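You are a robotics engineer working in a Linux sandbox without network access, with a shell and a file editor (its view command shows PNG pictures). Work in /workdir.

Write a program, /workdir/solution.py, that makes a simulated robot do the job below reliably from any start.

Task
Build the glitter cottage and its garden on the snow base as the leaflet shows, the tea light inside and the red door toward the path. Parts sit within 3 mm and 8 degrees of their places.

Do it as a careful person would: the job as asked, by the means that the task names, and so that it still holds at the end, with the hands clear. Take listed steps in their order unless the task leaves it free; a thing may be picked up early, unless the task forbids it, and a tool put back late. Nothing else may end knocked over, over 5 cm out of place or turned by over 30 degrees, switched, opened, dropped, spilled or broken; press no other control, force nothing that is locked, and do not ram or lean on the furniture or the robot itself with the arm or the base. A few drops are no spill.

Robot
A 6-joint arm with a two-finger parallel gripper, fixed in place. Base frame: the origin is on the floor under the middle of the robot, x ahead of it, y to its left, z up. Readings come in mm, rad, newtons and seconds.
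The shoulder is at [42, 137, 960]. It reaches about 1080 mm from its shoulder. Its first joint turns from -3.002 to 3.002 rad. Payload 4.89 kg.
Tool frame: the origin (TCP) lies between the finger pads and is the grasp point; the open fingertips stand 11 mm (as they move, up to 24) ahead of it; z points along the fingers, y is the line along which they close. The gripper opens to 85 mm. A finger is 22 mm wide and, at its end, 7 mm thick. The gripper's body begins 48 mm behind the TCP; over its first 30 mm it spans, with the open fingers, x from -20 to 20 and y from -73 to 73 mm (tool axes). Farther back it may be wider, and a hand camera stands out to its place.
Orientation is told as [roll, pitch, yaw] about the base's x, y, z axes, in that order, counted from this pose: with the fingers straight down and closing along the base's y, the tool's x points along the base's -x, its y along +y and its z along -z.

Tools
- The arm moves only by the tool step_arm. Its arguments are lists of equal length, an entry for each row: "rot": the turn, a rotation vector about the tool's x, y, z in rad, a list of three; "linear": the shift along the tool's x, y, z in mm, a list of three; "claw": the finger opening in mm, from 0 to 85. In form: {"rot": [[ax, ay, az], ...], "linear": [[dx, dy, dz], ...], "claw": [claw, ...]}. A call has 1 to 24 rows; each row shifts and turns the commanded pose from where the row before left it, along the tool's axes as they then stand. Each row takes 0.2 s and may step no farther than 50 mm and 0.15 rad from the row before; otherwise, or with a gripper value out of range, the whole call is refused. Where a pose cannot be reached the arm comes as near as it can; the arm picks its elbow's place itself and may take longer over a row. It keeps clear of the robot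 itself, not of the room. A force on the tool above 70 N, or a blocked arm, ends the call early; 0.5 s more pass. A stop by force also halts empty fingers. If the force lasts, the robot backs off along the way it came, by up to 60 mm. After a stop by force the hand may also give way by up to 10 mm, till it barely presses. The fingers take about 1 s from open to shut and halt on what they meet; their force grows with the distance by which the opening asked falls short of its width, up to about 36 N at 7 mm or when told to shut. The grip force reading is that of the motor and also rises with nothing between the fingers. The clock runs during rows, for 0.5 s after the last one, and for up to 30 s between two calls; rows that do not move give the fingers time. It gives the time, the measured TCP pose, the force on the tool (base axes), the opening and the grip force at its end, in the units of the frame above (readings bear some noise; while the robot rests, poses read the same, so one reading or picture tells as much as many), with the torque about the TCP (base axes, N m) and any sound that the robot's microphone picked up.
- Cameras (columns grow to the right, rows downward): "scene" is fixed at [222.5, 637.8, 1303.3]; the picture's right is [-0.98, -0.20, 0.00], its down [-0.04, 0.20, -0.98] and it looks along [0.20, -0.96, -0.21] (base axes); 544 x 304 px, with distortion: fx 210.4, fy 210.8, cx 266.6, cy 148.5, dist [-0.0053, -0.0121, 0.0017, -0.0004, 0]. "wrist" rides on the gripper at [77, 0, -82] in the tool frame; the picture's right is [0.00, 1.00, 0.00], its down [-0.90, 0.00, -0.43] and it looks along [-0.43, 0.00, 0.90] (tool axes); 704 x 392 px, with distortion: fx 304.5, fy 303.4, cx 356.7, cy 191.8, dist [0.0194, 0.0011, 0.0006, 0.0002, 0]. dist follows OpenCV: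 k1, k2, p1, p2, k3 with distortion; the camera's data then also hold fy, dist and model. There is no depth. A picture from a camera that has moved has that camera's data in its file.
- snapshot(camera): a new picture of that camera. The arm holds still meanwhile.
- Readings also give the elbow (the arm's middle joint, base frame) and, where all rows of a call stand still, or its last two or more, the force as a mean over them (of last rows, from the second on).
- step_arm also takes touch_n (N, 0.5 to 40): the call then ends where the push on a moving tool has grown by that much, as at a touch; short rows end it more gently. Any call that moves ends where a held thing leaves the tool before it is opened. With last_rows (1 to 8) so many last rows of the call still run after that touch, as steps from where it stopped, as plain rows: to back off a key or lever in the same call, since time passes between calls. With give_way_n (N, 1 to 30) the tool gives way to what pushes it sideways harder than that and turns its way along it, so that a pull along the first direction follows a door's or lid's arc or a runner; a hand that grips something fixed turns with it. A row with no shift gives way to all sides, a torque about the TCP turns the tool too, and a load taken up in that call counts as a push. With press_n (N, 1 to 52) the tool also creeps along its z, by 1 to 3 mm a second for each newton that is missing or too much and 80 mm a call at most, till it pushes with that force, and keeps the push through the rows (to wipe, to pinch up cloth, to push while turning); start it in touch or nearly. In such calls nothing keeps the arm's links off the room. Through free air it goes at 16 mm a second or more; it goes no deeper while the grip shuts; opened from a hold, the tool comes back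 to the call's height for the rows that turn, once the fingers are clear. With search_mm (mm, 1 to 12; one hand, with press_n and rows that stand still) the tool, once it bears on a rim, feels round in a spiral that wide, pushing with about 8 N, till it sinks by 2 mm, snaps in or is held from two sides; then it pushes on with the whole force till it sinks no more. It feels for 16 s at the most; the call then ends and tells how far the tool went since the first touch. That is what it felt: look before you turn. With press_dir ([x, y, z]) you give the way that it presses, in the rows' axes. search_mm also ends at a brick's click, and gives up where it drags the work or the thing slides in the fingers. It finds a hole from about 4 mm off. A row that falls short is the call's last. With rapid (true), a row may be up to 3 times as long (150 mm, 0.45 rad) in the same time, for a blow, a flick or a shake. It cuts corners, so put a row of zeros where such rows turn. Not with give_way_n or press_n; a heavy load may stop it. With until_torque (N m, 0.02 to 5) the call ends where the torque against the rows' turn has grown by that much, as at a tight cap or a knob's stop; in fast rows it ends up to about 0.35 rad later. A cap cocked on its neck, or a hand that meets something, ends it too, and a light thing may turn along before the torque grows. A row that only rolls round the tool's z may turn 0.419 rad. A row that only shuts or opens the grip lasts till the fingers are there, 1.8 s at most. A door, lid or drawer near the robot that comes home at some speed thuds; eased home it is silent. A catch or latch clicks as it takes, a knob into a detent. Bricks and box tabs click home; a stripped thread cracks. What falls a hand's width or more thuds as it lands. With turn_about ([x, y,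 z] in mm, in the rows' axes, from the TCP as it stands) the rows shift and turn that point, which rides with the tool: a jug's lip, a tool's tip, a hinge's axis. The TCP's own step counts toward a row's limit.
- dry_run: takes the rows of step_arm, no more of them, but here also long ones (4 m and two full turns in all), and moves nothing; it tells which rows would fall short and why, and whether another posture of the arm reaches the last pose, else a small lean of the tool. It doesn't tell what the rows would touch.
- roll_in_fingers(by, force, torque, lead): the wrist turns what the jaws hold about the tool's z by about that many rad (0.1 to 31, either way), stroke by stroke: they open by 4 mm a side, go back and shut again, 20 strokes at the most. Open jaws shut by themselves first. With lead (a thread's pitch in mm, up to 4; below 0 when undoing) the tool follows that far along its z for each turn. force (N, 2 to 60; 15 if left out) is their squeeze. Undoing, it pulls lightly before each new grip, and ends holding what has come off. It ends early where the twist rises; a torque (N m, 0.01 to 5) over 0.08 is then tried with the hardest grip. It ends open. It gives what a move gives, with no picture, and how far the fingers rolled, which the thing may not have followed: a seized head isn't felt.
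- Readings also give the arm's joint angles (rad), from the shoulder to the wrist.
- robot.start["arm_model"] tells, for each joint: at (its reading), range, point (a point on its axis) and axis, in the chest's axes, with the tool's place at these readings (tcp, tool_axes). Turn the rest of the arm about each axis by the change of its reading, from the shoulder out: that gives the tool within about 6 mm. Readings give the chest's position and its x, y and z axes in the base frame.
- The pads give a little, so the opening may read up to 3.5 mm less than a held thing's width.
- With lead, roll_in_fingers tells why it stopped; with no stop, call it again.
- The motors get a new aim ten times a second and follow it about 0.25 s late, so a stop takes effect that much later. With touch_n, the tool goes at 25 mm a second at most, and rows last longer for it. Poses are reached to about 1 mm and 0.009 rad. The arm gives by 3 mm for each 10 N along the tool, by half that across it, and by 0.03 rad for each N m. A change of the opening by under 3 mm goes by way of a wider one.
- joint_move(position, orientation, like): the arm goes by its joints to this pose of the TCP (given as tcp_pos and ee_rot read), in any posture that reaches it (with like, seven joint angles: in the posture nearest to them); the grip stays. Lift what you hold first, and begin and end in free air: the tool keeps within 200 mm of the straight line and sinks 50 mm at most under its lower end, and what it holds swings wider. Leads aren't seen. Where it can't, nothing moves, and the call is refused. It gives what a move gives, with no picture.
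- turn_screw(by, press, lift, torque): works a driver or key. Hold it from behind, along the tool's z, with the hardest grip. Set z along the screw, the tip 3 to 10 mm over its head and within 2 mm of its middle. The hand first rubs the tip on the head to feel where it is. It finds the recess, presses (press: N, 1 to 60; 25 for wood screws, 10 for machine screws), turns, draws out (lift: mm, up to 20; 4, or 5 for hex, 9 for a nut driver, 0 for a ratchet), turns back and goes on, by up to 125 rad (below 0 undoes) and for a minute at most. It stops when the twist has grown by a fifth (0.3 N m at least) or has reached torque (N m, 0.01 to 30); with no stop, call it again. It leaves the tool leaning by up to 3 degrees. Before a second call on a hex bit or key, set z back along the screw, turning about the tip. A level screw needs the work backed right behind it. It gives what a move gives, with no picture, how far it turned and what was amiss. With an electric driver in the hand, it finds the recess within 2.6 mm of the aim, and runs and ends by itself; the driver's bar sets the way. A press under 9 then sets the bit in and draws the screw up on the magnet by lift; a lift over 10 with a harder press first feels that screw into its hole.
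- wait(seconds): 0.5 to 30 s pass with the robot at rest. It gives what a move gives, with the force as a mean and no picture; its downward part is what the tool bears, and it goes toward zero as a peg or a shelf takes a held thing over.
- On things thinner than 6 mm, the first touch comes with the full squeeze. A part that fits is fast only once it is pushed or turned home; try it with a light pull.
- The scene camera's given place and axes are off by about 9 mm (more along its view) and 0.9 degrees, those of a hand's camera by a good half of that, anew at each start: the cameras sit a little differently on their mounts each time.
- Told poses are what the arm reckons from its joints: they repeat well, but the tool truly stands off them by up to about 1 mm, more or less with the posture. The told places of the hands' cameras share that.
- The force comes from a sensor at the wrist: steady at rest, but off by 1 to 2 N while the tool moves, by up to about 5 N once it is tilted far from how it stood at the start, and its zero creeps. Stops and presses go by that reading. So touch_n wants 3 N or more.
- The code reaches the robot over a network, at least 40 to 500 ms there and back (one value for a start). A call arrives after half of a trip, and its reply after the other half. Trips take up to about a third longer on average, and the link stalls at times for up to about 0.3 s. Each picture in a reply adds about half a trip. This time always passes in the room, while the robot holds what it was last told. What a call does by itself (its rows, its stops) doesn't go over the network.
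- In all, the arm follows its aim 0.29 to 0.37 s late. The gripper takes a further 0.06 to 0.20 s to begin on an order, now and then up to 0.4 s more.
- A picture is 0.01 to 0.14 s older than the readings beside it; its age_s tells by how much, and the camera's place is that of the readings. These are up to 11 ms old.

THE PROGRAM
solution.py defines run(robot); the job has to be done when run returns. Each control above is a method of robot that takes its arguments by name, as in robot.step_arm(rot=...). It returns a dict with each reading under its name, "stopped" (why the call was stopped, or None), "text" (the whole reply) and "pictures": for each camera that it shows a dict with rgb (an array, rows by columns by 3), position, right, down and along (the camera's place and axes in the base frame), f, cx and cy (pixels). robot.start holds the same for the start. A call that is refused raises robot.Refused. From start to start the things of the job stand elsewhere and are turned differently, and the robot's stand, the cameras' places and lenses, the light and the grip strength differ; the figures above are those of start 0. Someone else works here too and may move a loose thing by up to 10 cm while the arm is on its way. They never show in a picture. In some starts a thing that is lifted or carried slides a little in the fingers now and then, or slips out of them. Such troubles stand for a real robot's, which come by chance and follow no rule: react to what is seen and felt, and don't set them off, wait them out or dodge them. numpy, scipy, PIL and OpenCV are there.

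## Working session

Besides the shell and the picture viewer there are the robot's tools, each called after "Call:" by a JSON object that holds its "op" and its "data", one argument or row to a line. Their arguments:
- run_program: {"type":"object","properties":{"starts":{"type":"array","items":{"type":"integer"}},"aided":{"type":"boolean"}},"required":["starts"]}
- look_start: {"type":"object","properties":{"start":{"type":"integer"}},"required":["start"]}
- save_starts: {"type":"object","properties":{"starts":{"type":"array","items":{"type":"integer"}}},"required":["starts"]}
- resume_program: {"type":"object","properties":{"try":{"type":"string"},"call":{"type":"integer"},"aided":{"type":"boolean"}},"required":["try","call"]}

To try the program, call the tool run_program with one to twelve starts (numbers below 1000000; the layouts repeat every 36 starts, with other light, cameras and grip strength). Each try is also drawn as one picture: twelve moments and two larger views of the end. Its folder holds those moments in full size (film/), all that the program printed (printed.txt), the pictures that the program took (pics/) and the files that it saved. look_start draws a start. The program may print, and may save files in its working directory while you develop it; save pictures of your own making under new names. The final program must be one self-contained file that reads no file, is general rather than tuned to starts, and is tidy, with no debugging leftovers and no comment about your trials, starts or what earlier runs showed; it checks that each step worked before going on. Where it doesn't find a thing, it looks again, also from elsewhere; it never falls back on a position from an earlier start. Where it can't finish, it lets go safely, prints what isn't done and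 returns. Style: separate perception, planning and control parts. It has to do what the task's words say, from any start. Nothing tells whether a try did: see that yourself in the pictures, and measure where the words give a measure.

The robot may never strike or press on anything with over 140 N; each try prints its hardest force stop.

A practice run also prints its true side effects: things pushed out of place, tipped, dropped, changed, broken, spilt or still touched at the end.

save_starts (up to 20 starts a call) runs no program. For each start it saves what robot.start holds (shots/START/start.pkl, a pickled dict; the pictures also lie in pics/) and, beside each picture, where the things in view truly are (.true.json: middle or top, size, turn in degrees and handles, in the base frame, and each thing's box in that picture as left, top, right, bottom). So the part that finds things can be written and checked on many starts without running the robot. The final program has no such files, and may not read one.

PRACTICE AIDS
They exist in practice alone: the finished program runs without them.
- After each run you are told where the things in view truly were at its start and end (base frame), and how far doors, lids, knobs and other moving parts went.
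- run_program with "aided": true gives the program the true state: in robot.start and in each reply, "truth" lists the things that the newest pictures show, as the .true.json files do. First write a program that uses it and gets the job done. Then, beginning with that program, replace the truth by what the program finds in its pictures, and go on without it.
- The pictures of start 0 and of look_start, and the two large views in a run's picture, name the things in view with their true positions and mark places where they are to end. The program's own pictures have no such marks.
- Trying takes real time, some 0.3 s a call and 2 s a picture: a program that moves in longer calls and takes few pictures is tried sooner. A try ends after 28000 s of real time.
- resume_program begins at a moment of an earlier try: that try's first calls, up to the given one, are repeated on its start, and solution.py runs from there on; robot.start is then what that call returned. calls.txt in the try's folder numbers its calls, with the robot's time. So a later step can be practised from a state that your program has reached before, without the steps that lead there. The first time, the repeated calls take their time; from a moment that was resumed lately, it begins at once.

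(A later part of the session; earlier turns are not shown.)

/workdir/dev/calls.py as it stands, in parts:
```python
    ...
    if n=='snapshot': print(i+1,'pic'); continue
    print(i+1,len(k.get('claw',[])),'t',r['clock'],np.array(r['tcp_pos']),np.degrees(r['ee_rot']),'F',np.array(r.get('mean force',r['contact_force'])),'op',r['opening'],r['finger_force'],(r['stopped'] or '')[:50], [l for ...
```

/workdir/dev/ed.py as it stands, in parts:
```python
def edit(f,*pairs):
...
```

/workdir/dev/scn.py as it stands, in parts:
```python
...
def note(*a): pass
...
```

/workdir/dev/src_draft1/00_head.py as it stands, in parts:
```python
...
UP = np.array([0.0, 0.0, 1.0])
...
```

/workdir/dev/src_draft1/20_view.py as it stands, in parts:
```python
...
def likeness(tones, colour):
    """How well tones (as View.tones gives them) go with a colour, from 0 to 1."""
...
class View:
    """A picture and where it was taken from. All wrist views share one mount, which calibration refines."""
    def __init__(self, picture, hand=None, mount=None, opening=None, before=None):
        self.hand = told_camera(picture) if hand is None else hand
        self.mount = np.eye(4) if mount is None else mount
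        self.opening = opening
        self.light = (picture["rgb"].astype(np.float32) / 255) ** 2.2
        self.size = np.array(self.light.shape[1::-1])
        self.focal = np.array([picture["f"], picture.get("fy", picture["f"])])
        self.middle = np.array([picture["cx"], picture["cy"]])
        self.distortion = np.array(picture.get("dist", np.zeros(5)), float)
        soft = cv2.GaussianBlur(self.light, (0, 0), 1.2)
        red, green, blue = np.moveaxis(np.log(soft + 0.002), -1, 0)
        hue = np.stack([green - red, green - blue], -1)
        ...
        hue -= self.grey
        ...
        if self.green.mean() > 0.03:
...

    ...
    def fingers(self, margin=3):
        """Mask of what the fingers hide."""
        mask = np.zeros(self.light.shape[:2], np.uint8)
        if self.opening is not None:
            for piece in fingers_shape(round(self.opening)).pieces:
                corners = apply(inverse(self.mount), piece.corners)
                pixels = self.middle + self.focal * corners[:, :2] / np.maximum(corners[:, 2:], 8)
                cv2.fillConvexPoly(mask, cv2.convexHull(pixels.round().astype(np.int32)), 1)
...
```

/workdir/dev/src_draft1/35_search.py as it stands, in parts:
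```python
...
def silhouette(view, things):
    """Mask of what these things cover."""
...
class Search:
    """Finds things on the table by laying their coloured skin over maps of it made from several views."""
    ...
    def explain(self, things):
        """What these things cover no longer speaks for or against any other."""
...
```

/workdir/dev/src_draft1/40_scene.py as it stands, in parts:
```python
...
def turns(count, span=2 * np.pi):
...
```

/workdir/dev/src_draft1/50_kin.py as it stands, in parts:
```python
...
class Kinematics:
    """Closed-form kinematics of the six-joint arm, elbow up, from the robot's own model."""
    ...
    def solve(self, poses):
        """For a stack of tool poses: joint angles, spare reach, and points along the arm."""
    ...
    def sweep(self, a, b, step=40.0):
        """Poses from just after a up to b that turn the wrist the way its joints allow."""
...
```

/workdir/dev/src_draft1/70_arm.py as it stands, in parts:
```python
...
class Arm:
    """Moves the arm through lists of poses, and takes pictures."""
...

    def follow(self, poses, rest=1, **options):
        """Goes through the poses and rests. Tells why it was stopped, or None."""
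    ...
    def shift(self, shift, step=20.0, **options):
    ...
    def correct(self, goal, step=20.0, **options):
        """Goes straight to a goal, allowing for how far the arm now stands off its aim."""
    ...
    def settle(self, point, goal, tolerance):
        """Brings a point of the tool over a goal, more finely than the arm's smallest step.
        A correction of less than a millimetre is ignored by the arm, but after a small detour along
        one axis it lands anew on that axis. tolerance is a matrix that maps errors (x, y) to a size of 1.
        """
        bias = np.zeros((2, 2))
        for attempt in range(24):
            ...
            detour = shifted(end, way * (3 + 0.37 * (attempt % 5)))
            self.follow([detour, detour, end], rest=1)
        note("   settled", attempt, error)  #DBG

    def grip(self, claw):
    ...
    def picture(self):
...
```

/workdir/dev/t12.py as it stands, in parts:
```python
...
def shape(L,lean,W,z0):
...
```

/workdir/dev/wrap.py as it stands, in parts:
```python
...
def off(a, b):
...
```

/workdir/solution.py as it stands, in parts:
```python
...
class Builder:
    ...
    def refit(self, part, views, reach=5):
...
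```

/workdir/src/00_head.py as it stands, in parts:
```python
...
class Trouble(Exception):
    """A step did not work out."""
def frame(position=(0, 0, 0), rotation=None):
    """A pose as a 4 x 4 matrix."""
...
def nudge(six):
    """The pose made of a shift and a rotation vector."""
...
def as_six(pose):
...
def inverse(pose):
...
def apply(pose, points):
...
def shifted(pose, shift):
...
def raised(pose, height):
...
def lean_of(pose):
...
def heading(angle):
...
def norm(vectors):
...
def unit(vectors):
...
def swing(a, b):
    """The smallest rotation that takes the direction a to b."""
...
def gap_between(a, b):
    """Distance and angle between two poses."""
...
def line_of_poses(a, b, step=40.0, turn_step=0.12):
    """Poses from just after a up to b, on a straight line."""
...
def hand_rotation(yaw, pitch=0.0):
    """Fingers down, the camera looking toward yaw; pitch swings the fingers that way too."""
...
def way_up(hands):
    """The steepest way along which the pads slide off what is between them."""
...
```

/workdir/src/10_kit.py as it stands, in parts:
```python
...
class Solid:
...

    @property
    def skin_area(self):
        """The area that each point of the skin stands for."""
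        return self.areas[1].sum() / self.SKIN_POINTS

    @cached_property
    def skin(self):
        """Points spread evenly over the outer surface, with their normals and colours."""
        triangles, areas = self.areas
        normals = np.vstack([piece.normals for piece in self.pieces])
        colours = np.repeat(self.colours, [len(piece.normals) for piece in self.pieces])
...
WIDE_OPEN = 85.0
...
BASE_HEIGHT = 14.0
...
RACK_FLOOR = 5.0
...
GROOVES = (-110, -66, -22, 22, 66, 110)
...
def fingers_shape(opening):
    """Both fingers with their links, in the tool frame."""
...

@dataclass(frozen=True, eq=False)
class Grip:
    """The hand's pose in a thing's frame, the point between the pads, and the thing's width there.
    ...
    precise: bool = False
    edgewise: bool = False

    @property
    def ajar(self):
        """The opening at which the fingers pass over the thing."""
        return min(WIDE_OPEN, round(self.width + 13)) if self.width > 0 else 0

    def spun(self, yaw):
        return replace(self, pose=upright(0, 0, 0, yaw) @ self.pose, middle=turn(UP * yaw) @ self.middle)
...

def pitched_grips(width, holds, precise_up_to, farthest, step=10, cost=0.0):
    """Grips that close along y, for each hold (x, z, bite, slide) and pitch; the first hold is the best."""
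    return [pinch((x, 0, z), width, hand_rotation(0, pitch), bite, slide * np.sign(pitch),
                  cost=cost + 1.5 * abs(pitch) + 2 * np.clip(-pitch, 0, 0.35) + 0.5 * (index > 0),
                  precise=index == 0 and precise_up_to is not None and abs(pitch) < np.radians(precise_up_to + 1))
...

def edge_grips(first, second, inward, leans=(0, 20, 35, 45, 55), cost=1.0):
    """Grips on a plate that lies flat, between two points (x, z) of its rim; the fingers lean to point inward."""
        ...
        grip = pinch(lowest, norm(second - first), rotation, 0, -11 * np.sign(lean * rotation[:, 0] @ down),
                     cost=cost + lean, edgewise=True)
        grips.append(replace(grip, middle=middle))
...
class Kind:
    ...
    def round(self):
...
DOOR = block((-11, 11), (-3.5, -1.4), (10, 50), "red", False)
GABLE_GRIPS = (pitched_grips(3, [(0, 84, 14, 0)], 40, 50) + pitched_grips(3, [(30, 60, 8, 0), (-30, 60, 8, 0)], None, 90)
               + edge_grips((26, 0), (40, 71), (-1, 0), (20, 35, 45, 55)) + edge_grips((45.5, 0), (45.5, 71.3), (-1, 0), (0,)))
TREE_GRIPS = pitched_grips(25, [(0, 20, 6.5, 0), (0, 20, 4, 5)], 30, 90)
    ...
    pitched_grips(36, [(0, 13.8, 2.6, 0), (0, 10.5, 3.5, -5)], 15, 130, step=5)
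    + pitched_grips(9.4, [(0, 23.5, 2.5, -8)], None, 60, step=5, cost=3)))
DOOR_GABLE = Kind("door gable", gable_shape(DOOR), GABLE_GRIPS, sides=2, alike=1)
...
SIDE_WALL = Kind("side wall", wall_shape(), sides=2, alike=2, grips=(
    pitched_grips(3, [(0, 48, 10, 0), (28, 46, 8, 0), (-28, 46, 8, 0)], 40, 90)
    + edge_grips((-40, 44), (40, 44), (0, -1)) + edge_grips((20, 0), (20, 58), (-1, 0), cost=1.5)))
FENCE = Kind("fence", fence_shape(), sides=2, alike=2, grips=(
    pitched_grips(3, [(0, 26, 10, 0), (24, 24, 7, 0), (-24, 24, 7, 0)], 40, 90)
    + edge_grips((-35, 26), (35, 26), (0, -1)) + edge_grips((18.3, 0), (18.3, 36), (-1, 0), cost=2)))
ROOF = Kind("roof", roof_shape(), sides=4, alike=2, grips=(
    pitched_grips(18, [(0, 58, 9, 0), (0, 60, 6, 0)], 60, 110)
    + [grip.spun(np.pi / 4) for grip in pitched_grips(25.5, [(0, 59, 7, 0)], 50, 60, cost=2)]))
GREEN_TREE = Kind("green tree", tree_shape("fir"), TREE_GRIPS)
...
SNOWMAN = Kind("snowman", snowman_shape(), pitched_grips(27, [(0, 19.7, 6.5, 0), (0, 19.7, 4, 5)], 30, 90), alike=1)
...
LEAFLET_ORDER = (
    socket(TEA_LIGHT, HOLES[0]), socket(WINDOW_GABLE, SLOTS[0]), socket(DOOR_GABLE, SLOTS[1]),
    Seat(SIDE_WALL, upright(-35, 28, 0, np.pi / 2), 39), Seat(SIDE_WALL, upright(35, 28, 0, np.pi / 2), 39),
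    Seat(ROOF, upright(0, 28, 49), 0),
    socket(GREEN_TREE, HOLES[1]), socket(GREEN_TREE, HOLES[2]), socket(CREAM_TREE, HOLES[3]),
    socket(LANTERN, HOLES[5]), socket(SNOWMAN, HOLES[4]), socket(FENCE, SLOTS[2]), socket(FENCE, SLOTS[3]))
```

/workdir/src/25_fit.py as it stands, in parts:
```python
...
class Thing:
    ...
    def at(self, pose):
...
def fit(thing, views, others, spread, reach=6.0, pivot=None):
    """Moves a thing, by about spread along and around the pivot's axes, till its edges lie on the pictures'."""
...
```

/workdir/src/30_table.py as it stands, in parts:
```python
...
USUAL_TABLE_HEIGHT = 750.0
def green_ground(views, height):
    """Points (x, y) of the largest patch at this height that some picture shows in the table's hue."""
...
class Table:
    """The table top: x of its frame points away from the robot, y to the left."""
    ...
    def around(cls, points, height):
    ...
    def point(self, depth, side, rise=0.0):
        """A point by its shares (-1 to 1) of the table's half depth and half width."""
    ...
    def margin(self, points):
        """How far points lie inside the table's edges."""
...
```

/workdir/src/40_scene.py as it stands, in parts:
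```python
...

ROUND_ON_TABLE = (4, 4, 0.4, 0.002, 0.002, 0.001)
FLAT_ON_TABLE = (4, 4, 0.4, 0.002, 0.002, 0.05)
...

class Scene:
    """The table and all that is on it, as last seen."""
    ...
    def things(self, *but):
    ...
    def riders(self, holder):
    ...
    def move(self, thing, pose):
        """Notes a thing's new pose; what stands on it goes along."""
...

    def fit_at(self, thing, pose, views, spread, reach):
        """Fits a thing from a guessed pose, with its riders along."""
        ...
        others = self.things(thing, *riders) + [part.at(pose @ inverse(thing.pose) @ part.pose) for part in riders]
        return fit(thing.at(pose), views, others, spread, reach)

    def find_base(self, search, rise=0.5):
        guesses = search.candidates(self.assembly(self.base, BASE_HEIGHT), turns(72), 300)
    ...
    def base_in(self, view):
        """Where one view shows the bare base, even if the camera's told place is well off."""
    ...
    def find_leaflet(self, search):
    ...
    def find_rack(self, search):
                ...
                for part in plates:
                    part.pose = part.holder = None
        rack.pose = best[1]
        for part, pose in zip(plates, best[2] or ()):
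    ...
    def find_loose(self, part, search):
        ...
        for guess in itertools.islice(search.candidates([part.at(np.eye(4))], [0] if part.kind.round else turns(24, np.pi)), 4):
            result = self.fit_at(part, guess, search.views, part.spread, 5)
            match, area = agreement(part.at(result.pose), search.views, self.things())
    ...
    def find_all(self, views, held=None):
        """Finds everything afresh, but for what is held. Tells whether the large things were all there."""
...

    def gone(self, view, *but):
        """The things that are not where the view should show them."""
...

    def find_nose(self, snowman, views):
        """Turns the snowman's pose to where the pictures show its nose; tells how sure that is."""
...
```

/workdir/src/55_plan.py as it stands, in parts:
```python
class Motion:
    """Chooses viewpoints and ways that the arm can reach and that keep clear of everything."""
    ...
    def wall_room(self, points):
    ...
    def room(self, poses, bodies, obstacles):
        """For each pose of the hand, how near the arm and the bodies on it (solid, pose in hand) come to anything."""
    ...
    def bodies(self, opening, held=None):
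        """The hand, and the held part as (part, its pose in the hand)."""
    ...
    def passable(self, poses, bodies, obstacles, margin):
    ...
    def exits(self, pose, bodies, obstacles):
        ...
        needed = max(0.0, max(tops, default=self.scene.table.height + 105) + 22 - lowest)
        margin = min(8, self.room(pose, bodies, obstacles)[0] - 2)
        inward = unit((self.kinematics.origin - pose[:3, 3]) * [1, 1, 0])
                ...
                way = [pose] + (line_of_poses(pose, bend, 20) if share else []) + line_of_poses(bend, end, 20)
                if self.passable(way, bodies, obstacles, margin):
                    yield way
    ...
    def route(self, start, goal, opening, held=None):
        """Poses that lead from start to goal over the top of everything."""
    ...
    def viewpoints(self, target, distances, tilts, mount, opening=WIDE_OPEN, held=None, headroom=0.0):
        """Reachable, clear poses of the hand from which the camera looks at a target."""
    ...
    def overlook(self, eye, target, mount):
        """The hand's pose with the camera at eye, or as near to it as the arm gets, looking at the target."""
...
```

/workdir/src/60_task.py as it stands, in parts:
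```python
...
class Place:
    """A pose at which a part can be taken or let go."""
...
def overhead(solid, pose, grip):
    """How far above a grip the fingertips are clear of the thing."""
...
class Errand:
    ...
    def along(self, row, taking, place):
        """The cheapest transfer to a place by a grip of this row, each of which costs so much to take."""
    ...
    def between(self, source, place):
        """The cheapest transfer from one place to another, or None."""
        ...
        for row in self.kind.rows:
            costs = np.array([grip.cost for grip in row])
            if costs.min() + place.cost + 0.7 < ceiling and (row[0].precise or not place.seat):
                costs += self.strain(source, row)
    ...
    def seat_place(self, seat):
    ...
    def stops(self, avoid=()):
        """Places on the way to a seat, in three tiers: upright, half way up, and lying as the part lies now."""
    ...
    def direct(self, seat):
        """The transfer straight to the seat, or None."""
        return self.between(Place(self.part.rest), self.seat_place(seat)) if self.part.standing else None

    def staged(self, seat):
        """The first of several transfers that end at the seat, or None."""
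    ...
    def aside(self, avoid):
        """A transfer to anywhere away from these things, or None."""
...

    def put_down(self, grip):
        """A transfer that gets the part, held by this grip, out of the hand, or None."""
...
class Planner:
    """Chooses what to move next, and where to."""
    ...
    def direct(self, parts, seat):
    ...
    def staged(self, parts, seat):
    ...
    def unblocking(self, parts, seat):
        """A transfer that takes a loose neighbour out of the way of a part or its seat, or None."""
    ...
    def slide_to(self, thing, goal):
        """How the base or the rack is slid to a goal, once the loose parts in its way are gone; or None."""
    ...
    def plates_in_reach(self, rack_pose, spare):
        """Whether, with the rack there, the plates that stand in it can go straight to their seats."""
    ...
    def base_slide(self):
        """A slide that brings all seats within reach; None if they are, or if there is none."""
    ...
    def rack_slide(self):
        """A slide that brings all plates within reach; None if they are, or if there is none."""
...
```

```bash
cd /workdir/dev && python - <<'EOF'
from ed import *
# ---- kit: how a gripped part may sit in the hand
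edit('10_kit.py','''@dataclass(frozen=True, eq=False)
class Grip:''','''# How far a gripped part may sit off its place between the pads: along and around the tool's axes.
BY_FACES = (0.6, 0.6, 0.4, 0.003, 0.01, 0.004)
BY_ROUND = (0.6, 0.7, 0.35, 0.012, 0.008, 0.008)
BY_CORNERS = (0.8, 0.7, 0.6, 0.03, 0.04, 0.06)


@dataclass(frozen=True, eq=False)
class Grip:''','''    edgewise: bool = False

    @property
    def ajar''','''    edgewise: bool = False
    play: tuple = BY_FACES

    @property
    def ajar''','''    def spun(self, yaw):''','''    @property
    def squeeze(self):
        """The opening that is asked for to hold the thing; a plate is held only lightly by its edges."""
        return 7 - self.width if self.width < 0 else self.width - (3.5 if self.edgewise else 9)

    def spun(self, yaw):''',
'step=10, cost=0.0):','step=10, cost=0.0, play=BY_ROUND):','+ 0.5 * (index > 0),','+ 0.5 * (index > 0), play=play,',
'cost=cost + lean, edgewise=True)','cost=cost + lean, edgewise=True, play=BY_CORNERS)',
'50, 60, cost=2)','50, 60, cost=2, play=BY_CORNERS)','None, 60, step=5, cost=3)','None, 60, step=5, cost=3, play=BY_CORNERS)','(0, 60, 6, 0)], 60, 110)','(0, 60, 6, 0)], 60, 110, play=BY_FACES)',
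'''def edge_grips(''','''def face_grips(middle, corner):
    """Grips on a plate's faces: at the middle of its top, and at either of its upper corners."""
    x, z = corner
    return pitched_grips(3, [middle, (x, z, 8, 0), (-x, z, 8, 0)], 40, 90, play=BY_FACES)


def edge_grips(''',
'pitched_grips(3, [(0, 84, 14, 0)], 40, 50) + pitched_grips(3, [(30, 60, 8, 0), (-30, 60, 8, 0)], None, 90)\n               + edge_grips((26, 0), (40, 71), (-1, 0), (20, 35, 45, 55)) + ','face_grips((0, 84, 14, 0), (30, 60)) + edge_grips((26, 0), (40, 71), (-1, 0), (20, 35, 45, 55))\n               + ',
'pitched_grips(3, [(0, 48, 10, 0), (28, 46, 8, 0), (-28, 46, 8, 0)], 40, 90)','face_grips((0, 48, 10, 0), (28, 46))',
'pitched_grips(3, [(0, 26, 10, 0), (24, 24, 7, 0), (-24, 24, 7, 0)], 40, 90)','face_grips((0, 26, 10, 0), (24, 24))')

# ---- view: what is held may be masked like the fingers
edit('20_view.py','''        self.opening = opening
''','''        self.opening, self.load = opening, []
''','''        """Mask of what the fingers hide."""''','''        """Mask of what the fingers hide, and the load: corners of convex pieces, in the tool frame."""''',
'''            for piece in fingers_shape(round(self.opening)).pieces:
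                corners = apply(inverse(self.mount), piece.corners)
''','''            for outline in [piece.corners for piece in fingers_shape(round(self.opening)).pieces] + self.load:
                corners = apply(inverse(self.mount), outline)
''')

# ---- scene
between('40_scene.py','ROUND_ON_TABLE =','class Scene:','''# How far a thing may be off its known pose: along and around the axes of a pivot.
ROUND_ON_TABLE = (4, 4, 0.4, 0.002, 0.002, 0.001)
FLAT_ON_TABLE = (4, 4, 0.4, 0.002, 0.002, 0.05)
IN_GROOVE = (4, 1.2, 0.4, 0.03, 0.003, 0.015)
IN_SEAT = (0.5, 0.5, 3, 0.03, 0.03, 0.01)
FALLEN = (4, 4, 0.8, 0.01, 0.01, 0.05)


@dataclass(eq=False)
class Part(Thing):
    """A part of the kit. It is loose, stands in the rack or the base (its holder), or is held."""
    kind: Kind = None
    holder: Thing = None
    seat: Seat = None
    nose_seen: bool = False
    failed_grips: list = field(default_factory=list)

    @property
    def standing(self):
        """Whether it is the right way up, and in a groove or slot if it needs one."""
        return lean_of(self.pose) < 0.2 and (self.holder is not None or not self.kind.flat)

    @property
    def faceless(self):
        """Whether it has a front that has not been seen yet."""
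        return self.kind is SNOWMAN and not self.nose_seen

    @property
    def groove(self):
        """The frame of the floor of the rack's groove under it; None if it is not in the rack."""
        if self.holder is None or self.seat:
            return None
        x, y, _ = apply(inverse(self.holder.pose), self.centre)
        return self.holder.pose @ frame((x, min(GROOVES, key=lambda groove: abs(groove - y)), RACK_FLOOR))

    @property
    def rest(self):
        """The pose at which it is gripped: a plate that leans in a groove comes square between the pads."""
        groove = self.groove
        if groove is None:
            return self.pose
        local = inverse(groove) @ self.pose
        local = frame(rotation=swing(local[:3, 1], [0, np.sign(local[1, 1]), 0])) @ local
        return groove @ shifted(local, [0, -local[1, 3], 0])

    @property
    def play(self):
        """How far it may be off its pose, and the pivot for that."""
        if self.seat:
            return IN_SEAT, self.pose
        if self.holder is not None:
            return IN_GROOVE, self.groove
        if self.standing:
            return ROUND_ON_TABLE if self.kind.round else FLAT_ON_TABLE, self.pose
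        return FALLEN, frame(self.centre)


class Grasp:
    """A part in the hand, and how it sits there by the pictures taken since it last slid."""

    SLIDING = (4, 0.6, 4, 0.01, 0.15, 0.01)

    def __init__(self, part, grip, hand):
        self.part, self.grip = part, grip
        self.pivot = frame(apply(inverse(grip.pose), grip.middle))
        offset = as_six(inverse(hand @ self.pivot) @ part.rest @ grip.pose @ self.pivot)
        self.anchor = offset * [1, 0, 1, 0, 1, 0]
        self.readings = []

    def pose_at(self, offset):
        return self.pivot @ nudge(offset) @ inverse(self.grip.pose @ self.pivot)

    @property
    def offset(self):
        return np.median(self.readings, axis=0) if self.readings else self.anchor

    @property
    def pose(self):
        """The part's pose in the tool frame."""
        return self.pose_at(self.offset)

    @property
    def actual(self):
        """The grip as it is, rather than as it was meant."""
        return replace(self.grip, pose=inverse(self.pose), middle=apply(inverse(self.pose), self.pivot[:3, 3]))

    def measure(self, view, others, clean):
        """Takes in a view, which counts for the pose only if it is clean or shows a slide. Gives the support."""
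        def fitted(offset, spread, reach):
            result = fit(self.part.at(view.hand @ self.pose_at(offset)), [view], others, spread, reach, view.hand @ self.pivot)
            return result.support, as_six(inverse(view.hand @ self.pivot) @ result.pose @ self.grip.pose @ self.pivot)

        support, offset = fitted(self.anchor, self.grip.play, 2)
        kept = fitted(self.offset, np.array(self.grip.play) / 50, 1)[0]
        sliding = np.maximum(self.SLIDING, self.grip.play)
        starts = [self.offset] + [self.offset + nudge_y for nudge_y in np.outer((0.15, -0.15, 0.35, -0.35), np.eye(6)[4])
                                  if support < 0.5]
        slid_support, slid = max((fitted(start, sliding, 7) for start in starts), key=lambda result: result[0])
        moved = norm(apply(self.pose_at(slid), self.part.solid.corners) - apply(self.pose, self.part.solid.corners)).max()
        note("  held", offset * [1, 1, 1, 1e3, 1e3, 1e3], support, kept, "slid", slid_support, moved)  #DBG
        if moved > 1.5 and slid_support > max(kept + 0.15, support + 0.05, 0.5):
            note("  SLID", slid * [1, 1, 1, 1e3, 1e3, 1e3])  #DBG
            self.anchor, self.readings = slid, []
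            return slid_support
        if clean or not self.readings:
            self.readings.append(offset)
        return support


''')
edit('40_scene.py','''    def fit_at(self, thing, pose, views, spread, reach):''','''    def fit_at(self, thing, pose, views, spread, reach, pivot=None):''','return fit(thing.at(pose), views, others, spread, reach)','return fit(thing.at(pose), views, others, spread, reach, pivot)',
'''    def find_base(self, search''','''    def refit(self, thing, views, reach=6.0):
        """Brings a thing's pose up to date if the views show it near there, and tells whether they do."""
        if isinstance(thing, Part):
            (spread, pivot), least = thing.play, 0.3 if thing.seat else 0.45
        else:
            spread, pivot, least = (2, 2, 0.5, 0.002, 0.002, 0.02), None, 0.6 if thing is self.base else 0.45
        result = self.fit_at(thing, thing.pose, views, spread, reach, pivot)
        note("  refit", thing.name, off(thing.pose, result.pose), result.support, result.amount)  #DBG
        if result.support > least:
            self.move(thing, result.pose)
        return result.support > least

    def find_base(self, search''',
'self.fit_at(part, guess, search.views, part.spread, 5)','self.fit_at(part, guess, search.views, ROUND_ON_TABLE if part.kind.round else FLAT_ON_TABLE, 5)',
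'''                part.pose = part.holder = None
        search =''','''                part.pose, part.holder, part.nose_seen = None, None, False
        search =''')
between('40_scene.py','    def gone(','    def find_nose','''    def changed(self, view):
        """Whether the view shows something where the table should be bare, or bare table where a thing should be."""
        rows, columns = np.indices(view.light.shape[:2])[:, ::2, ::2]
        rays = view.rays(np.c_[columns.ravel(), rows.ravel()].astype(float))
        depth = (self.table.height - view.eye[2]) / np.minimum(rays[:, 2], -1e-3)
        on_table = ((self.table.margin(view.eye + rays * depth[:, None]) > 20) & (depth < 450)).reshape(rows.shape)
        pixel = 2 * depth.reshape(rows.shape) / view.focal[0]
        covered = silhouette(view, self.things())[::2, ::2]
        bare = likeness(cv2.blur(view.tones, (3, 3))[::2, ::2], "table")
        odd = np.where(covered, (ndimage.distance_transform_edt(covered) * pixel > 5) & (bare > 0.6),
                       (ndimage.distance_transform_edt(~covered) * pixel > 10) & (bare < 0.1))
        odd = ndimage.binary_opening(odd & on_table & ~view.fingers(10)[::2, ::2], np.ones((3, 3)))
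        note("  odd", (pixel[odd] ** 2).sum())  #DBG
        return (pixel[odd] ** 2).sum() > 150

''')
edit('60_task.py','''        return self.between(Place(self.part.rest), self.seat_place(seat)) if self.part.standing else None''',
'''        ready = self.part.standing and not self.part.faceless
        return self.between(Place(self.part.rest), self.seat_place(seat)) if ready else None''',
'''            costs = np.array([grip.cost for grip in row])
            if costs.min()''','''            costs = np.array([grip.cost + 2 * self.part.failed_grips.count(grip) for grip in row])
            if costs.min()''')
between('60_task.py','    def put_down','@dataclass\nclass Slide','''    def held(self, grip, seat=None):
        """A transfer of the part as it is held: to the seat if one is given, else to any stop; or None."""
        row = [grip.spun(yaw) for yaw in turns(self.kind.sides)]
        taking = np.where(np.arange(len(row)) == 0, 0, np.inf)
        places = [self.seat_place(seat)] if seat else itertools.chain(*self.stops())
        return next((transfer for transfer in (self.along(row, taking, place) for place in places)
                     if np.isfinite(transfer.cost)), None)


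''')
edit('55_plan.py','''        margin = min(8, self.room(pose, bodies, obstacles)[0] - 2)''','''        margin = np.clip(self.room(pose, bodies, obstacles)[0] - 2, 0.5, 8)''','if self.passable(way, bodies, obstacles, margin):','if self.passable(way[1:], bodies, obstacles, margin):')
EOF
cat > ../src/75_cell.py <<'EOF'


class Cell:
    """The arm, the scene and the grasp: moves and looks that keep the three in step."""

    def __init__(self, robot):
        self.start = robot.start
        self.arm = Arm(robot)
        self.scene = Scene()
        self.motion = Motion(Kinematics(robot.start), self.scene)
        self.grasp = None
        self.surveys = 0

    @property
    def held(self):
        return self.grasp.part if self.grasp else None

    @property
    def load(self):
        return (self.held, self.grasp.pose) if self.grasp else None

    def expect(self, stop=None):
        """Raises Trouble if a move was stopped or the held part has left the hand."""
        part = self.held
        if part and ("left the tool" in (stop or "") or not self.arm.holding):
            part.pose, self.grasp = None, None
            raise Trouble(f"the {part.name} slipped out of the fingers")
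        if part:
            part.pose = self.arm.pose @ self.grasp.pose
        if stop:
            raise Trouble(stop)

    def go(self, poses, **options):
        self.arm.aim = self.arm.pose
        self.expect(self.arm.follow(poses, **options))

    def travel(self, goal):
        self.go(self.motion.route(self.arm.pose, goal, max(self.arm.claw, self.arm.opening), self.load))

    def look(self):
        self.expect()
        return self.arm.picture()

    def find_table(self):
        """Rises, and looks from higher up till the table, the base and the leaflet are found."""
        arm, scene, kinematics = self.arm, self.scene, self.motion.kinematics
        ground = green_ground([arm.view, View(self.start["pictures"]["scene"])], USUAL_TABLE_HEIGHT)
        bearing = np.arctan2(*np.median(ground, axis=0)[::-1]) if len(ground) else 0.0
        wrist = np.r_[arm.pose[:2, 3], kinematics.origin[2] + 520]
        views = []
        for yaw in (bearing, bearing + 0.7, bearing - 0.7):
            rotation = hand_rotation(yaw, 0.25)
            self.go(kinematics.sweep(arm.pose, frame(wrist + kinematics.tool_length * rotation[:, 2], rotation)))
            views.append(self.look())
            if len(green_ground(views, USUAL_TABLE_HEIGHT)) > 6000:
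                break
        else:
            raise Trouble("the table is not in sight")
        for side in (0.15, -0.15, 0.4, -0.4):
            scene.table = table = Table.around(green_ground(views, USUAL_TABLE_HEIGHT), USUAL_TABLE_HEIGHT)
            pose = self.motion.overlook(table.point(-1.15, side, 560), table.point(0.15, side), arm.mount)
            self.go(kinematics.sweep(arm.pose, pose))
            views.append(self.look())
            for rise in (0, -30, 30, -60, 60) if side != 0.15 else ():
                height = USUAL_TABLE_HEIGHT + rise
                scene.table = Table.around(green_ground(views, height), height)
                search = Search(views[-2:], scene.table)
                if scene.find_base(search, 12):
                    search.explain([scene.base])
                    if scene.find_leaflet(search):
                        return views
        raise Trouble("the snow base and the leaflet are not in sight")

    def calibrate(self, far_views):
        """Looks at the base from several sides to learn how the camera sits on the hand."""
        scene = self.scene
        poses = self.motion.viewpoints(scene.base.pose[:3, 3], (210, 270), (0.15, 0.5, 0.8), self.arm.mount, headroom=125)
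        if len(poses) < 5:
            raise Trouble("no room to look at the snow base")
        distances = norm((poses @ self.arm.mount)[:, :3, 3] - scene.base.pose[:3, 3])
        chosen, novelty = [], np.full(len(poses), 1.0)
        for _ in range(5):
            chosen.append(poses[np.argmax(novelty / distances ** 2)])
            novelty = np.minimum(novelty if len(chosen) > 1 else np.inf, norm(norm(poses[:, :3, :3] - chosen[-1][:3, :3])))
        views = []
        for index in np.argsort(self.motion.kinematics.solve(chosen)[0][:, 5]):
            self.travel(chosen[index])
            views.append(self.look())
        support = calibrate(scene.base, views, [scene.base_in(view) for view in views])
        note("calibrated", support, self.arm.mount[:3, 3], scene.base.pose[:3, 3])  #DBG
        height = scene.base.pose[2, 3] - BASE_HEIGHT
        scene.table = Table.around(green_ground(far_views, height), height)
        if support < 0.8:
            raise Trouble("the pictures of the snow base do not agree")

    def survey(self):
        """Looks over the whole table, each time from somewhere else, and finds everything on it."""
        table, views = self.scene.table, []
        drift = (0.0, 0.3, -0.25)[self.surveys % 3]
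        self.surveys += 1
        for eye, target in (((-1.1, 0.55, 420), (-0.1, 0.5)), ((-0.6, 0.05, 440), (0.05, 0.0)),
                            ((-1.0, -0.35, 400), (-0.1, -0.5)), ((-0.4, -0.45, 380), (0.25, -0.6))):
            eye = table.point(eye[0] + drift, eye[1] * (1 - abs(drift)), eye[2] + 100 * abs(drift))
            self.travel(self.motion.overlook(eye, table.point(*target), self.arm.mount))
            views.append(self.look())
            if self.grasp:
                views[-1].load = [apply(self.grasp.pose, piece.corners) for piece in self.held.solid.pieces]
        if not self.scene.find_all(views, self.held):
            raise Trouble("the base, the rack or the leaflet is not in sight")

    def find_nose(self, snowman):
        """Looks at the snowman from one side after another till its nose shows."""
        views = []
        poses = self.motion.viewpoints(snowman.centre, (150, 200), (0.6, 0.85), self.arm.mount, headroom=80)
        sights = unit((poses @ self.arm.mount)[:, :2, 2])
        novelty = np.ones(len(poses))
        for _ in range(min(4, len(poses))):
            best = np.argmax(novelty - 0.2 * abs(poses[:, 2, 1]) - norm(poses[:, :3, 3] - snowman.centre) / 400)
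            novelty = np.minimum(novelty, norm(sights - sights[best]) / 2)
            self.travel(poses[best])
            views.append(self.look())
            if not self.scene.refit(snowman, views):
                raise Trouble("the snowman is not where it was")
            snowman.nose_seen = self.scene.find_nose(snowman, views) > 0.8
            if snowman.nose_seen:
                return
EOF
cat > ../src/78_hands.py <<'EOF'


class Handling:
    """Picks parts up, puts them down, and slides the base and the rack; each checked by sight and by feel."""

    # Where to aim, beside the place that the pictures give, when a part has met the rim of its seat.
    SLOT_AIMS = ((0, 0), (0, 0), (0, 0.4), (0, -0.4), (0.6, 0), (-0.6, 0), (0, 0.8), (0, -0.8))
    HOLE_AIMS = ((0, 0), (0, 0)) + tuple(0.6 * heading(angle)[:2] for angle in turns(6)[[0, 3, 1, 4, 2, 5]])

    def __init__(self, cell):
        self.cell, self.arm, self.scene = cell, cell.arm, cell.scene
        self.doubted = False

    def confirm(self, thing, views, reach=6.0):
        if not self.scene.refit(thing, views, reach):
            raise Trouble(f"the {thing.name} is not where it was")

    def confirm_surroundings(self, view):
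        """Something unexpected in view is worth a new survey, but not twice in a row."""
        self.doubted = not self.doubted and self.scene.changed(view)
        if self.doubted:
            raise Trouble("something on the table has moved")

    def confirm_held(self, view, clean):
        cell = self.cell
        if cell.grasp.measure(view, self.scene.things(cell.held), clean) < 0.25:
            raise Trouble(f"the {cell.held.name} does not sit in the hand as it should")
        cell.expect()

    def reach_down(self, hand, grip, rise):
        """From above a pose of the hand, lines the open fingers up and goes down to it by feel."""
        arm, way = self.arm, way_up(hand)
        middle, closing = apply(inverse(grip.pose), grip.middle), unit(hand[:2, 1])
        self.cell.expect(arm.correct(shifted(hand, way * rise)))
        rise = (arm.pose - hand)[2, 3] / way[2]
        arm.settle(middle, apply(hand, middle) + way * rise,
                   np.array([np.array([-closing[1], closing[0]]) / (0.7 if grip.edgewise else 1.2), closing / 0.4]))
        fingers = [(fingers_shape(round(arm.claw)), np.eye(4))]
        gap = self.cell.motion.room(hand, fingers, [self.scene.base, self.scene.rack])[0] / Motion.FLAT_GAIN
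        if gap > 4 or not 0 < grip.width or self.cell.motion.wall_room(hand[:3, 3]) < 45:
            return self.cell.expect(arm.shift(-way * rise, 8, touch_n=6))
        self.cell.expect(arm.shift(-way * (rise - 3), 8, touch_n=6))
        touched = arm.shift(-way * (3 + gap + 2), 0.6, touch_n=3)
        note("  floor", gap, (arm.pose - hand)[2, 3], touched, arm.force)  #DBG
        self.cell.expect(arm.shift(way * (gap if touched else gap + 2), 3, rest=2))

    def withdraw(self, rise):
        """Goes up and clear, as far as the arm gets."""
        self.arm.aim = self.arm.pose
        self.arm.shift(way_up(self.arm.pose) * rise, 8)

    def pick(self, part, grip):
        cell, arm, holder = self.cell, self.arm, part.holder
        rise = overhead(part.solid, part.rest, grip)
        arm.claw = grip.ajar
        cell.travel(shifted(part.rest @ grip.pose, rise * way_up(part.rest @ grip.pose)))
        views = [cell.look()]
        for thing in filter(None, (holder, part)):
            self.confirm(thing, views)
        self.confirm_surroundings(views[0])
        if part.groove is not None:
            arm.claw = max(grip.ajar, 2 * abs(apply(inverse(part.rest), part.corners)[:, 1]).max() + 8)
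        part.failed_grips.append(grip)
        try:
            self.reach_down(part.rest @ grip.pose, grip, rise)
            views.append(cell.look())
            self.confirm(part, views, 2)
            arm.grip(grip.squeeze)
            note("  gripped", arm.opening, arm.reply["finger_force"], arm.force, off(part.rest @ grip.pose, arm.pose))  #DBG
            if not arm.holding or abs(arm.opening - grip.width) > 4:
                raise Trouble(f"the fingers did not close on the {part.name}")
        except Trouble:
            arm.grip(max(grip.ajar, arm.opening))
            self.withdraw(rise)
            raise
        cell.grasp, part.holder, part.seat = Grasp(part, grip, arm.pose), None, None
        self.confirm_held(cell.look(), clean=True)
        cell.expect(arm.shift(UP * 22, 5))
        view = cell.look()
        if holder and not self.scene.refit(holder, [view], 3):
            arm.shift(UP * -22, 4, touch_n=8)
            self.let_go(grip.ajar, rise)
            raise Trouble(f"the {part.name} sticks in the {holder.name}")
        self.confirm_held(view, clean=True)
        part.failed_grips.pop()

    def let_go(self, opening, rise):
        self.cell.grasp = None
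        self.arm.grip(opening)
        self.withdraw(rise)

    def put(self, place, goal):
        """Takes the held part to a goal, which is given in the frame of the place's holder if it has one."""
        cell, arm, grasp, part, holder = self.cell, self.arm, self.cell.grasp, self.cell.held, place.holder

        def target():
            return holder.pose @ goal if holder else goal

        cell.travel(raised(target(), place.depth + 30) @ inverse(grasp.pose))
        view = cell.look()
        if holder:
            self.confirm(holder, [view])
        self.confirm_held(view, clean=True)
        self.confirm_surroundings(view)
        opening = max(grasp.grip.ajar - 4, min(grasp.grip.width + 8, WIDE_OPEN))
        if not cell.motion.passable([target() @ inverse(grasp.pose)], cell.motion.bodies(opening), self.scene.things(part), 0):
            raise Trouble(f"the {part.name} has slid too far in the fingers")
        try:
            if holder:
                self.insert(place, target)
            else:
                cell.expect(arm.correct(raised(target(), 5) @ inverse(grasp.pose), 10))
                self.press_down(9, 3)
        except Trouble:
            self.withdraw(place.depth + 30)
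            raise
        part.pose, part.holder, part.seat = (place.after.pose if place.after else target()), holder, place.seat
        self.let_go(opening, max(place.depth + 30, overhead(part.solid, target(), grasp.grip)))
        view = cell.look()
        if holder:
            self.confirm(holder, [view], 3)
        self.confirm(part, [view], 4 if holder else 8)

    def press_down(self, distance, force):
        """Lowers the held part till it bears on something, by this distance at most."""
        stop = self.arm.shift(UP * -distance, 1.2, touch_n=force, rest=3)
        self.cell.expect(None if self.arm.touched else stop)

    def line_up(self, place, target, aim):
        """Brings the held part just over its guides, by the pictures of both."""
        cell, arm, grasp, kind = self.cell, self.arm, self.cell.grasp, self.cell.held.kind
        for reach in (2, 1):
            view = cell.look()
            self.confirm(place.holder, [view], reach)
            self.confirm_held(view, clean=False)
            axes = place.holder.pose[:2, :2].T if not place.seat else (place.holder.pose @ place.seat.pose)[:2, :2].T
            hand = raised(target(), place.depth + 3) @ inverse(grasp.pose)
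            distance, angle = gap_between(hand, arm.pose)
            if angle > 0.012 or distance > 2.5:
                cell.expect(arm.correct(hand, 10))
            foot = apply(inverse(target()), np.r_[apply(target(), kind.solid.centre * [1, 0, 1])[:2],
                                                  apply(target(), kind.solid.corners)[:, 2].min()])
            tolerance = (0.3, 0.1) if kind.flat else (0.5, 0.5) if kind is ROOF else (0.18, 0.18)
            if not arm.settle(apply(grasp.pose, foot), apply(target(), foot) + np.r_[aim @ axes, 0],
                              axes / np.array(tolerance)[:, None] / (1 if place.seat else 2)):
                break
        cell.expect()

    def insert(self, place, target):
        """Lowers the held part into its guides; where it meets their rim, it lifts and aims again."""
        cell, arm = self.cell, self.arm

        def height():
            return (arm.pose @ cell.grasp.pose - target())[2, 3]

        cell.expect(arm.correct(raised(target(), place.depth + 3) @ inverse(cell.grasp.pose), 10))
        for aim in np.array(self.SLOT_AIMS if cell.held.kind.flat else self.HOLE_AIMS):
            self.line_up(place, target, aim)
            cell.expect(arm.follow([], rest=2))
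            free = arm.force
            if place.depth:
                cell.expect(arm.shift(UP * (place.depth - 2.5 - height()), 1, rest=3))
            note("  entry", aim, height(), arm.force - free)  #DBG
            if (arm.force - free)[2] < 2.5:
                self.press_down(height() + (2 if place.seat else 0), 6)
                note("  down", height(), arm.force - free)  #DBG
                if height() < 2.2:
                    return
            note("  JAM")  #DBG
            cell.expect(arm.shift(UP * (place.depth + 3.5 - height()), 2))
        raise Trouble(f"the {cell.held.name} does not go into its place")

    def transfer(self, transfer):
        place = transfer.place
        goal = inverse(place.holder.pose) @ transfer.goal if place.holder else transfer.goal
        if not self.cell.grasp:
            self.pick(transfer.part, transfer.grip)
        self.put(place, goal)

    def slide(self, slide):
        cell, arm, thing, grip = self.cell, self.arm, slide.thing, slide.grip
        arm.claw = grip.ajar
        cell.travel(raised(thing.pose @ grip.pose, 50))
        view = cell.look()
        self.confirm(thing, [view])
        self.confirm_surroundings(view)
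        try:
            self.reach_down(thing.pose @ grip.pose, grip, 50)
            arm.grip(grip.squeeze)
            note("  slide grip", arm.opening, arm.reply["finger_force"], arm.force)  #DBG
            hold = inverse(thing.pose) @ arm.aim
            cell.expect(arm.follow([pose @ hold for pose in line_of_poses(thing.pose, slide.goal, 4, 0.025)], touch_n=15))
            note("  slid", arm.opening, arm.reply["finger_force"], arm.force)  #DBG
            self.scene.move(thing, slide.goal)
        finally:
            self.let_go(grip.ajar, 50)
        self.confirm(thing, [cell.look()], 8)
EOF
cat > ../src/80_job.py <<'EOF'


# =============================================================================
# The job
# =============================================================================

class Job:
    """Fills the seats in the leaflet's order; after any trouble it looks at everything again and plans anew."""

    MOST_TROUBLES = 6       # over one seat
    MOST_MOVES = 14

    def __init__(self, robot):
        self.cell = Cell(robot)
        self.scene = self.cell.scene
        self.planner = Planner(self.cell.motion)
        self.handling = Handling(self.cell)
        self.rack_home = None
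        self.given_up = {}

    def is_filled(self, seat):
        return any(part.seat is seat for part in self.scene.parts)

    def set_up(self):
        self.cell.calibrate(self.cell.find_table())
        self.cell.survey()

    def slide(self, slide):
        """Slides the base or the rack, or else first takes away one of the parts in its way."""
        if not slide.blockers:
            note("  plan slide", slide.thing.name, off(slide.thing.pose, slide.goal))  #DBG
            return self.handling.slide(slide)
        transfer = self.planner.errand(slide.blockers[0]).aside([slide.thing.at(slide.goal)])
        if not transfer:
            raise Trouble(f"the {slide.blockers[0].name} is in the way of the {slide.thing.name}")
        self.transfer(transfer)

    def transfer(self, transfer):
        note("  plan", transfer.part.name, transfer.cost, np.degrees(np.arccos(-transfer.grip.pose[2, 2])), transfer.grip.width,  #DBG
             "seat" if transfer.place.seat else transfer.goal[:3, 3])  #DBG
        self.handling.transfer(transfer)

    def rack_return(self):
        """The slide that puts the rack back, if it was moved and is no longer needed nearer."""
        rack, home = self.scene.rack, self.rack_home
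        if home is None or not self.planner.plates_in_reach(home, 8):
            return None
        distance, angle = gap_between(rack.pose, home)
        return self.planner.slide_to(rack, home) if distance > 8 or angle > 0.06 else None

    def advance(self, seat, troubles):
        """Makes one move toward filling a seat."""
        cell, planner = self.cell, self.planner
        if cell.grasp:
            errand, grip = planner.errand(cell.held), cell.grasp.actual
            fitting = cell.held.kind is seat.kind and grip.precise and not cell.held.faceless and troubles < 2
            transfer = fitting and errand.held(grip, seat) or errand.held(grip)
            if not transfer:
                raise Trouble(f"there is no place to put the {cell.held.name} down")
            return self.transfer(transfer)
        slide = self.rack_return() if self.scene.riders(self.scene.base) else planner.base_slide()
        if slide:
            return self.slide(slide)
        parts = [part for part in self.scene.parts if part.kind is seat.kind and not part.seat and part.pose is not None]
        if not parts:
            raise Trouble(f"the {seat.kind.name} is not in sight")
        for part in parts:
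            if part.faceless and part.standing:
                cell.find_nose(part)
        transfer = planner.direct(parts, seat)
        slide = not transfer and seat.kind.flat and planner.rack_slide()
        if slide:
            self.rack_home = self.scene.rack.pose if self.rack_home is None else self.rack_home
            return self.slide(slide)
        transfer = transfer or planner.staged(parts, seat) or planner.unblocking(parts, seat)
        if not transfer:
            raise Trouble(f"the arm finds no way to bring the {seat.kind.name} to its place")
        self.transfer(transfer)

    def fill(self, seat):
        """Works on a seat till it is filled, or gives it up."""
        note("==", seat.kind.name, self.cell.arm.reply["clock"])  #DBG
        troubles, stale = [], False
        for _ in range(self.MOST_MOVES):
            try:
                if stale:
                    self.cell.survey()
                    stale = False
                if self.is_filled(seat):
                    return
                self.advance(seat, len(troubles))
            except Trouble as trouble:
                note("TROUBLE", trouble)  #DBG
                troubles, stale = troubles + [str(trouble)], True
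                if len(troubles) == self.MOST_TROUBLES:
                    break
        self.given_up[seat] = troubles[-1] if troubles else "too many moves"

    def run(self):
        self.set_up()
        for seat in LEAFLET_ORDER:
            self.fill(seat)
        self.cell.survey()
        for seat, reason in self.given_up.items():
            print(f"Not done: the {seat.kind.name} is not in its place ({reason}).")


def run(robot):
    Job(robot).run()
EOF
python - <<'EOF'
from ed import *
edit('70_arm.py','''    def follow(self''','''    @property
    def holding(self):
        return self.reply["finger_force"] > 4 and self.opening > max(self.claw, 0.7) + 0.5

    @property
    def touched(self):
        """Whether the last move ended at a light touch."""
        return "touch" in (self.reply["stopped"] or "")

    def follow(self''','''to a size of 1.
        """''','''to a size of 1.
        Gives the number of moves that it took.
        """''','''            self.follow([detour, detour, end], rest=1)
        note("   settled", attempt, error)  #DBG
''','''            if self.follow([detour, detour, end], rest=1):
                break
        note("   settled", attempt, error)  #DBG
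        return attempt
''')
EOF
grep -rh -o 'stopped in row [0-9]*: .*' ../runs/014*/notes.txt | sed 's/row [0-9]*//; s/[0-9.]* N/X N/' | cut -c1-170 | sort | uniq -c
```

```text
      1 stopped in : the force on the tool changed by as much as was asked; the commanded pose now lies on the row's line, as far along as the tool got [ 0.21 -0.06  1.14] 11.12
      1 stopped in : the force on the tool changed by as much as was asked; the commanded pose now lies on the row's line, as far along as the tool got [-1.53  0.12  5.05] 70.33
      1 stopped in : the force on the tool changed by as much as was asked; the commanded pose now lies on the row's line, as far along as the tool got [-1.8   1.32  5.87] 13.00
      3 stopped in : the force on the tool changed by as much as was asked; the commanded pose now lies on the row's line, as far along as the tool gotX None
      3 stopped in : the held thing left the tool; the commanded pose is now the measured one
      3 stopped in : the held thing left the tool; the commanded pose is now the measured oneX None
```

```bash
cd /workdir; ls; ls dev src; wc -l src/*.py; cat dev/build.sh
```

```text
dev
pics
runs
shots
solution.py
src
start0
view
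dev:
ba0.py
brief.py
build.sh
calls.py
col0.py
common.py
ed.py
events.py
exp_scene.py
exp_survey.py
fine.py
fine2.py
lay.py
leaf.py
lib0.py
lib1.py
meas.py
meas2.py
ortho.py
poses.pkl
reach.py
replay.py
scenes.pkl
scn.py
shapefit.py
sheet.py
sim.py
snap.py
src_draft1
t1.py
t10.py
t11.py
t12.py
t13.py
t2.py
t3.py
t4.py
t5.py
t6.py
t7.py
t8.py
t9.py
tk.py
wrap.py

src:
00_head.py
10_kit.py
20_view.py
25_fit.py
30_table.py
35_search.py
40_scene.py
50_kin.py
55_plan.py
60_task.py
70_arm.py
75_cell.py
78_hands.py
80_job.py
   145 src/00_head.py
   411 src/10_kit.py
   118 src/20_view.py
   187 src/25_fit.py
    68 src/30_table.py
   125 src/35_search.py
   299 src/40_scene.py
    70 src/50_kin.py
   141 src/55_plan.py
   256 src/60_task.py
    95 src/70_arm.py
   126 src/75_cell.py
   197 src/78_hands.py
   109 src/80_job.py
  2347 total
cd /workdir
if [ "$1" = final ]; then cat src/*.py | grep -v '#DBG$' > solution.py; else cat src/*.py dev/wrap.py > solution.py; fi
python -c "import ast;ast.parse(open('solution.py').read())" && wc -l solution.py
```

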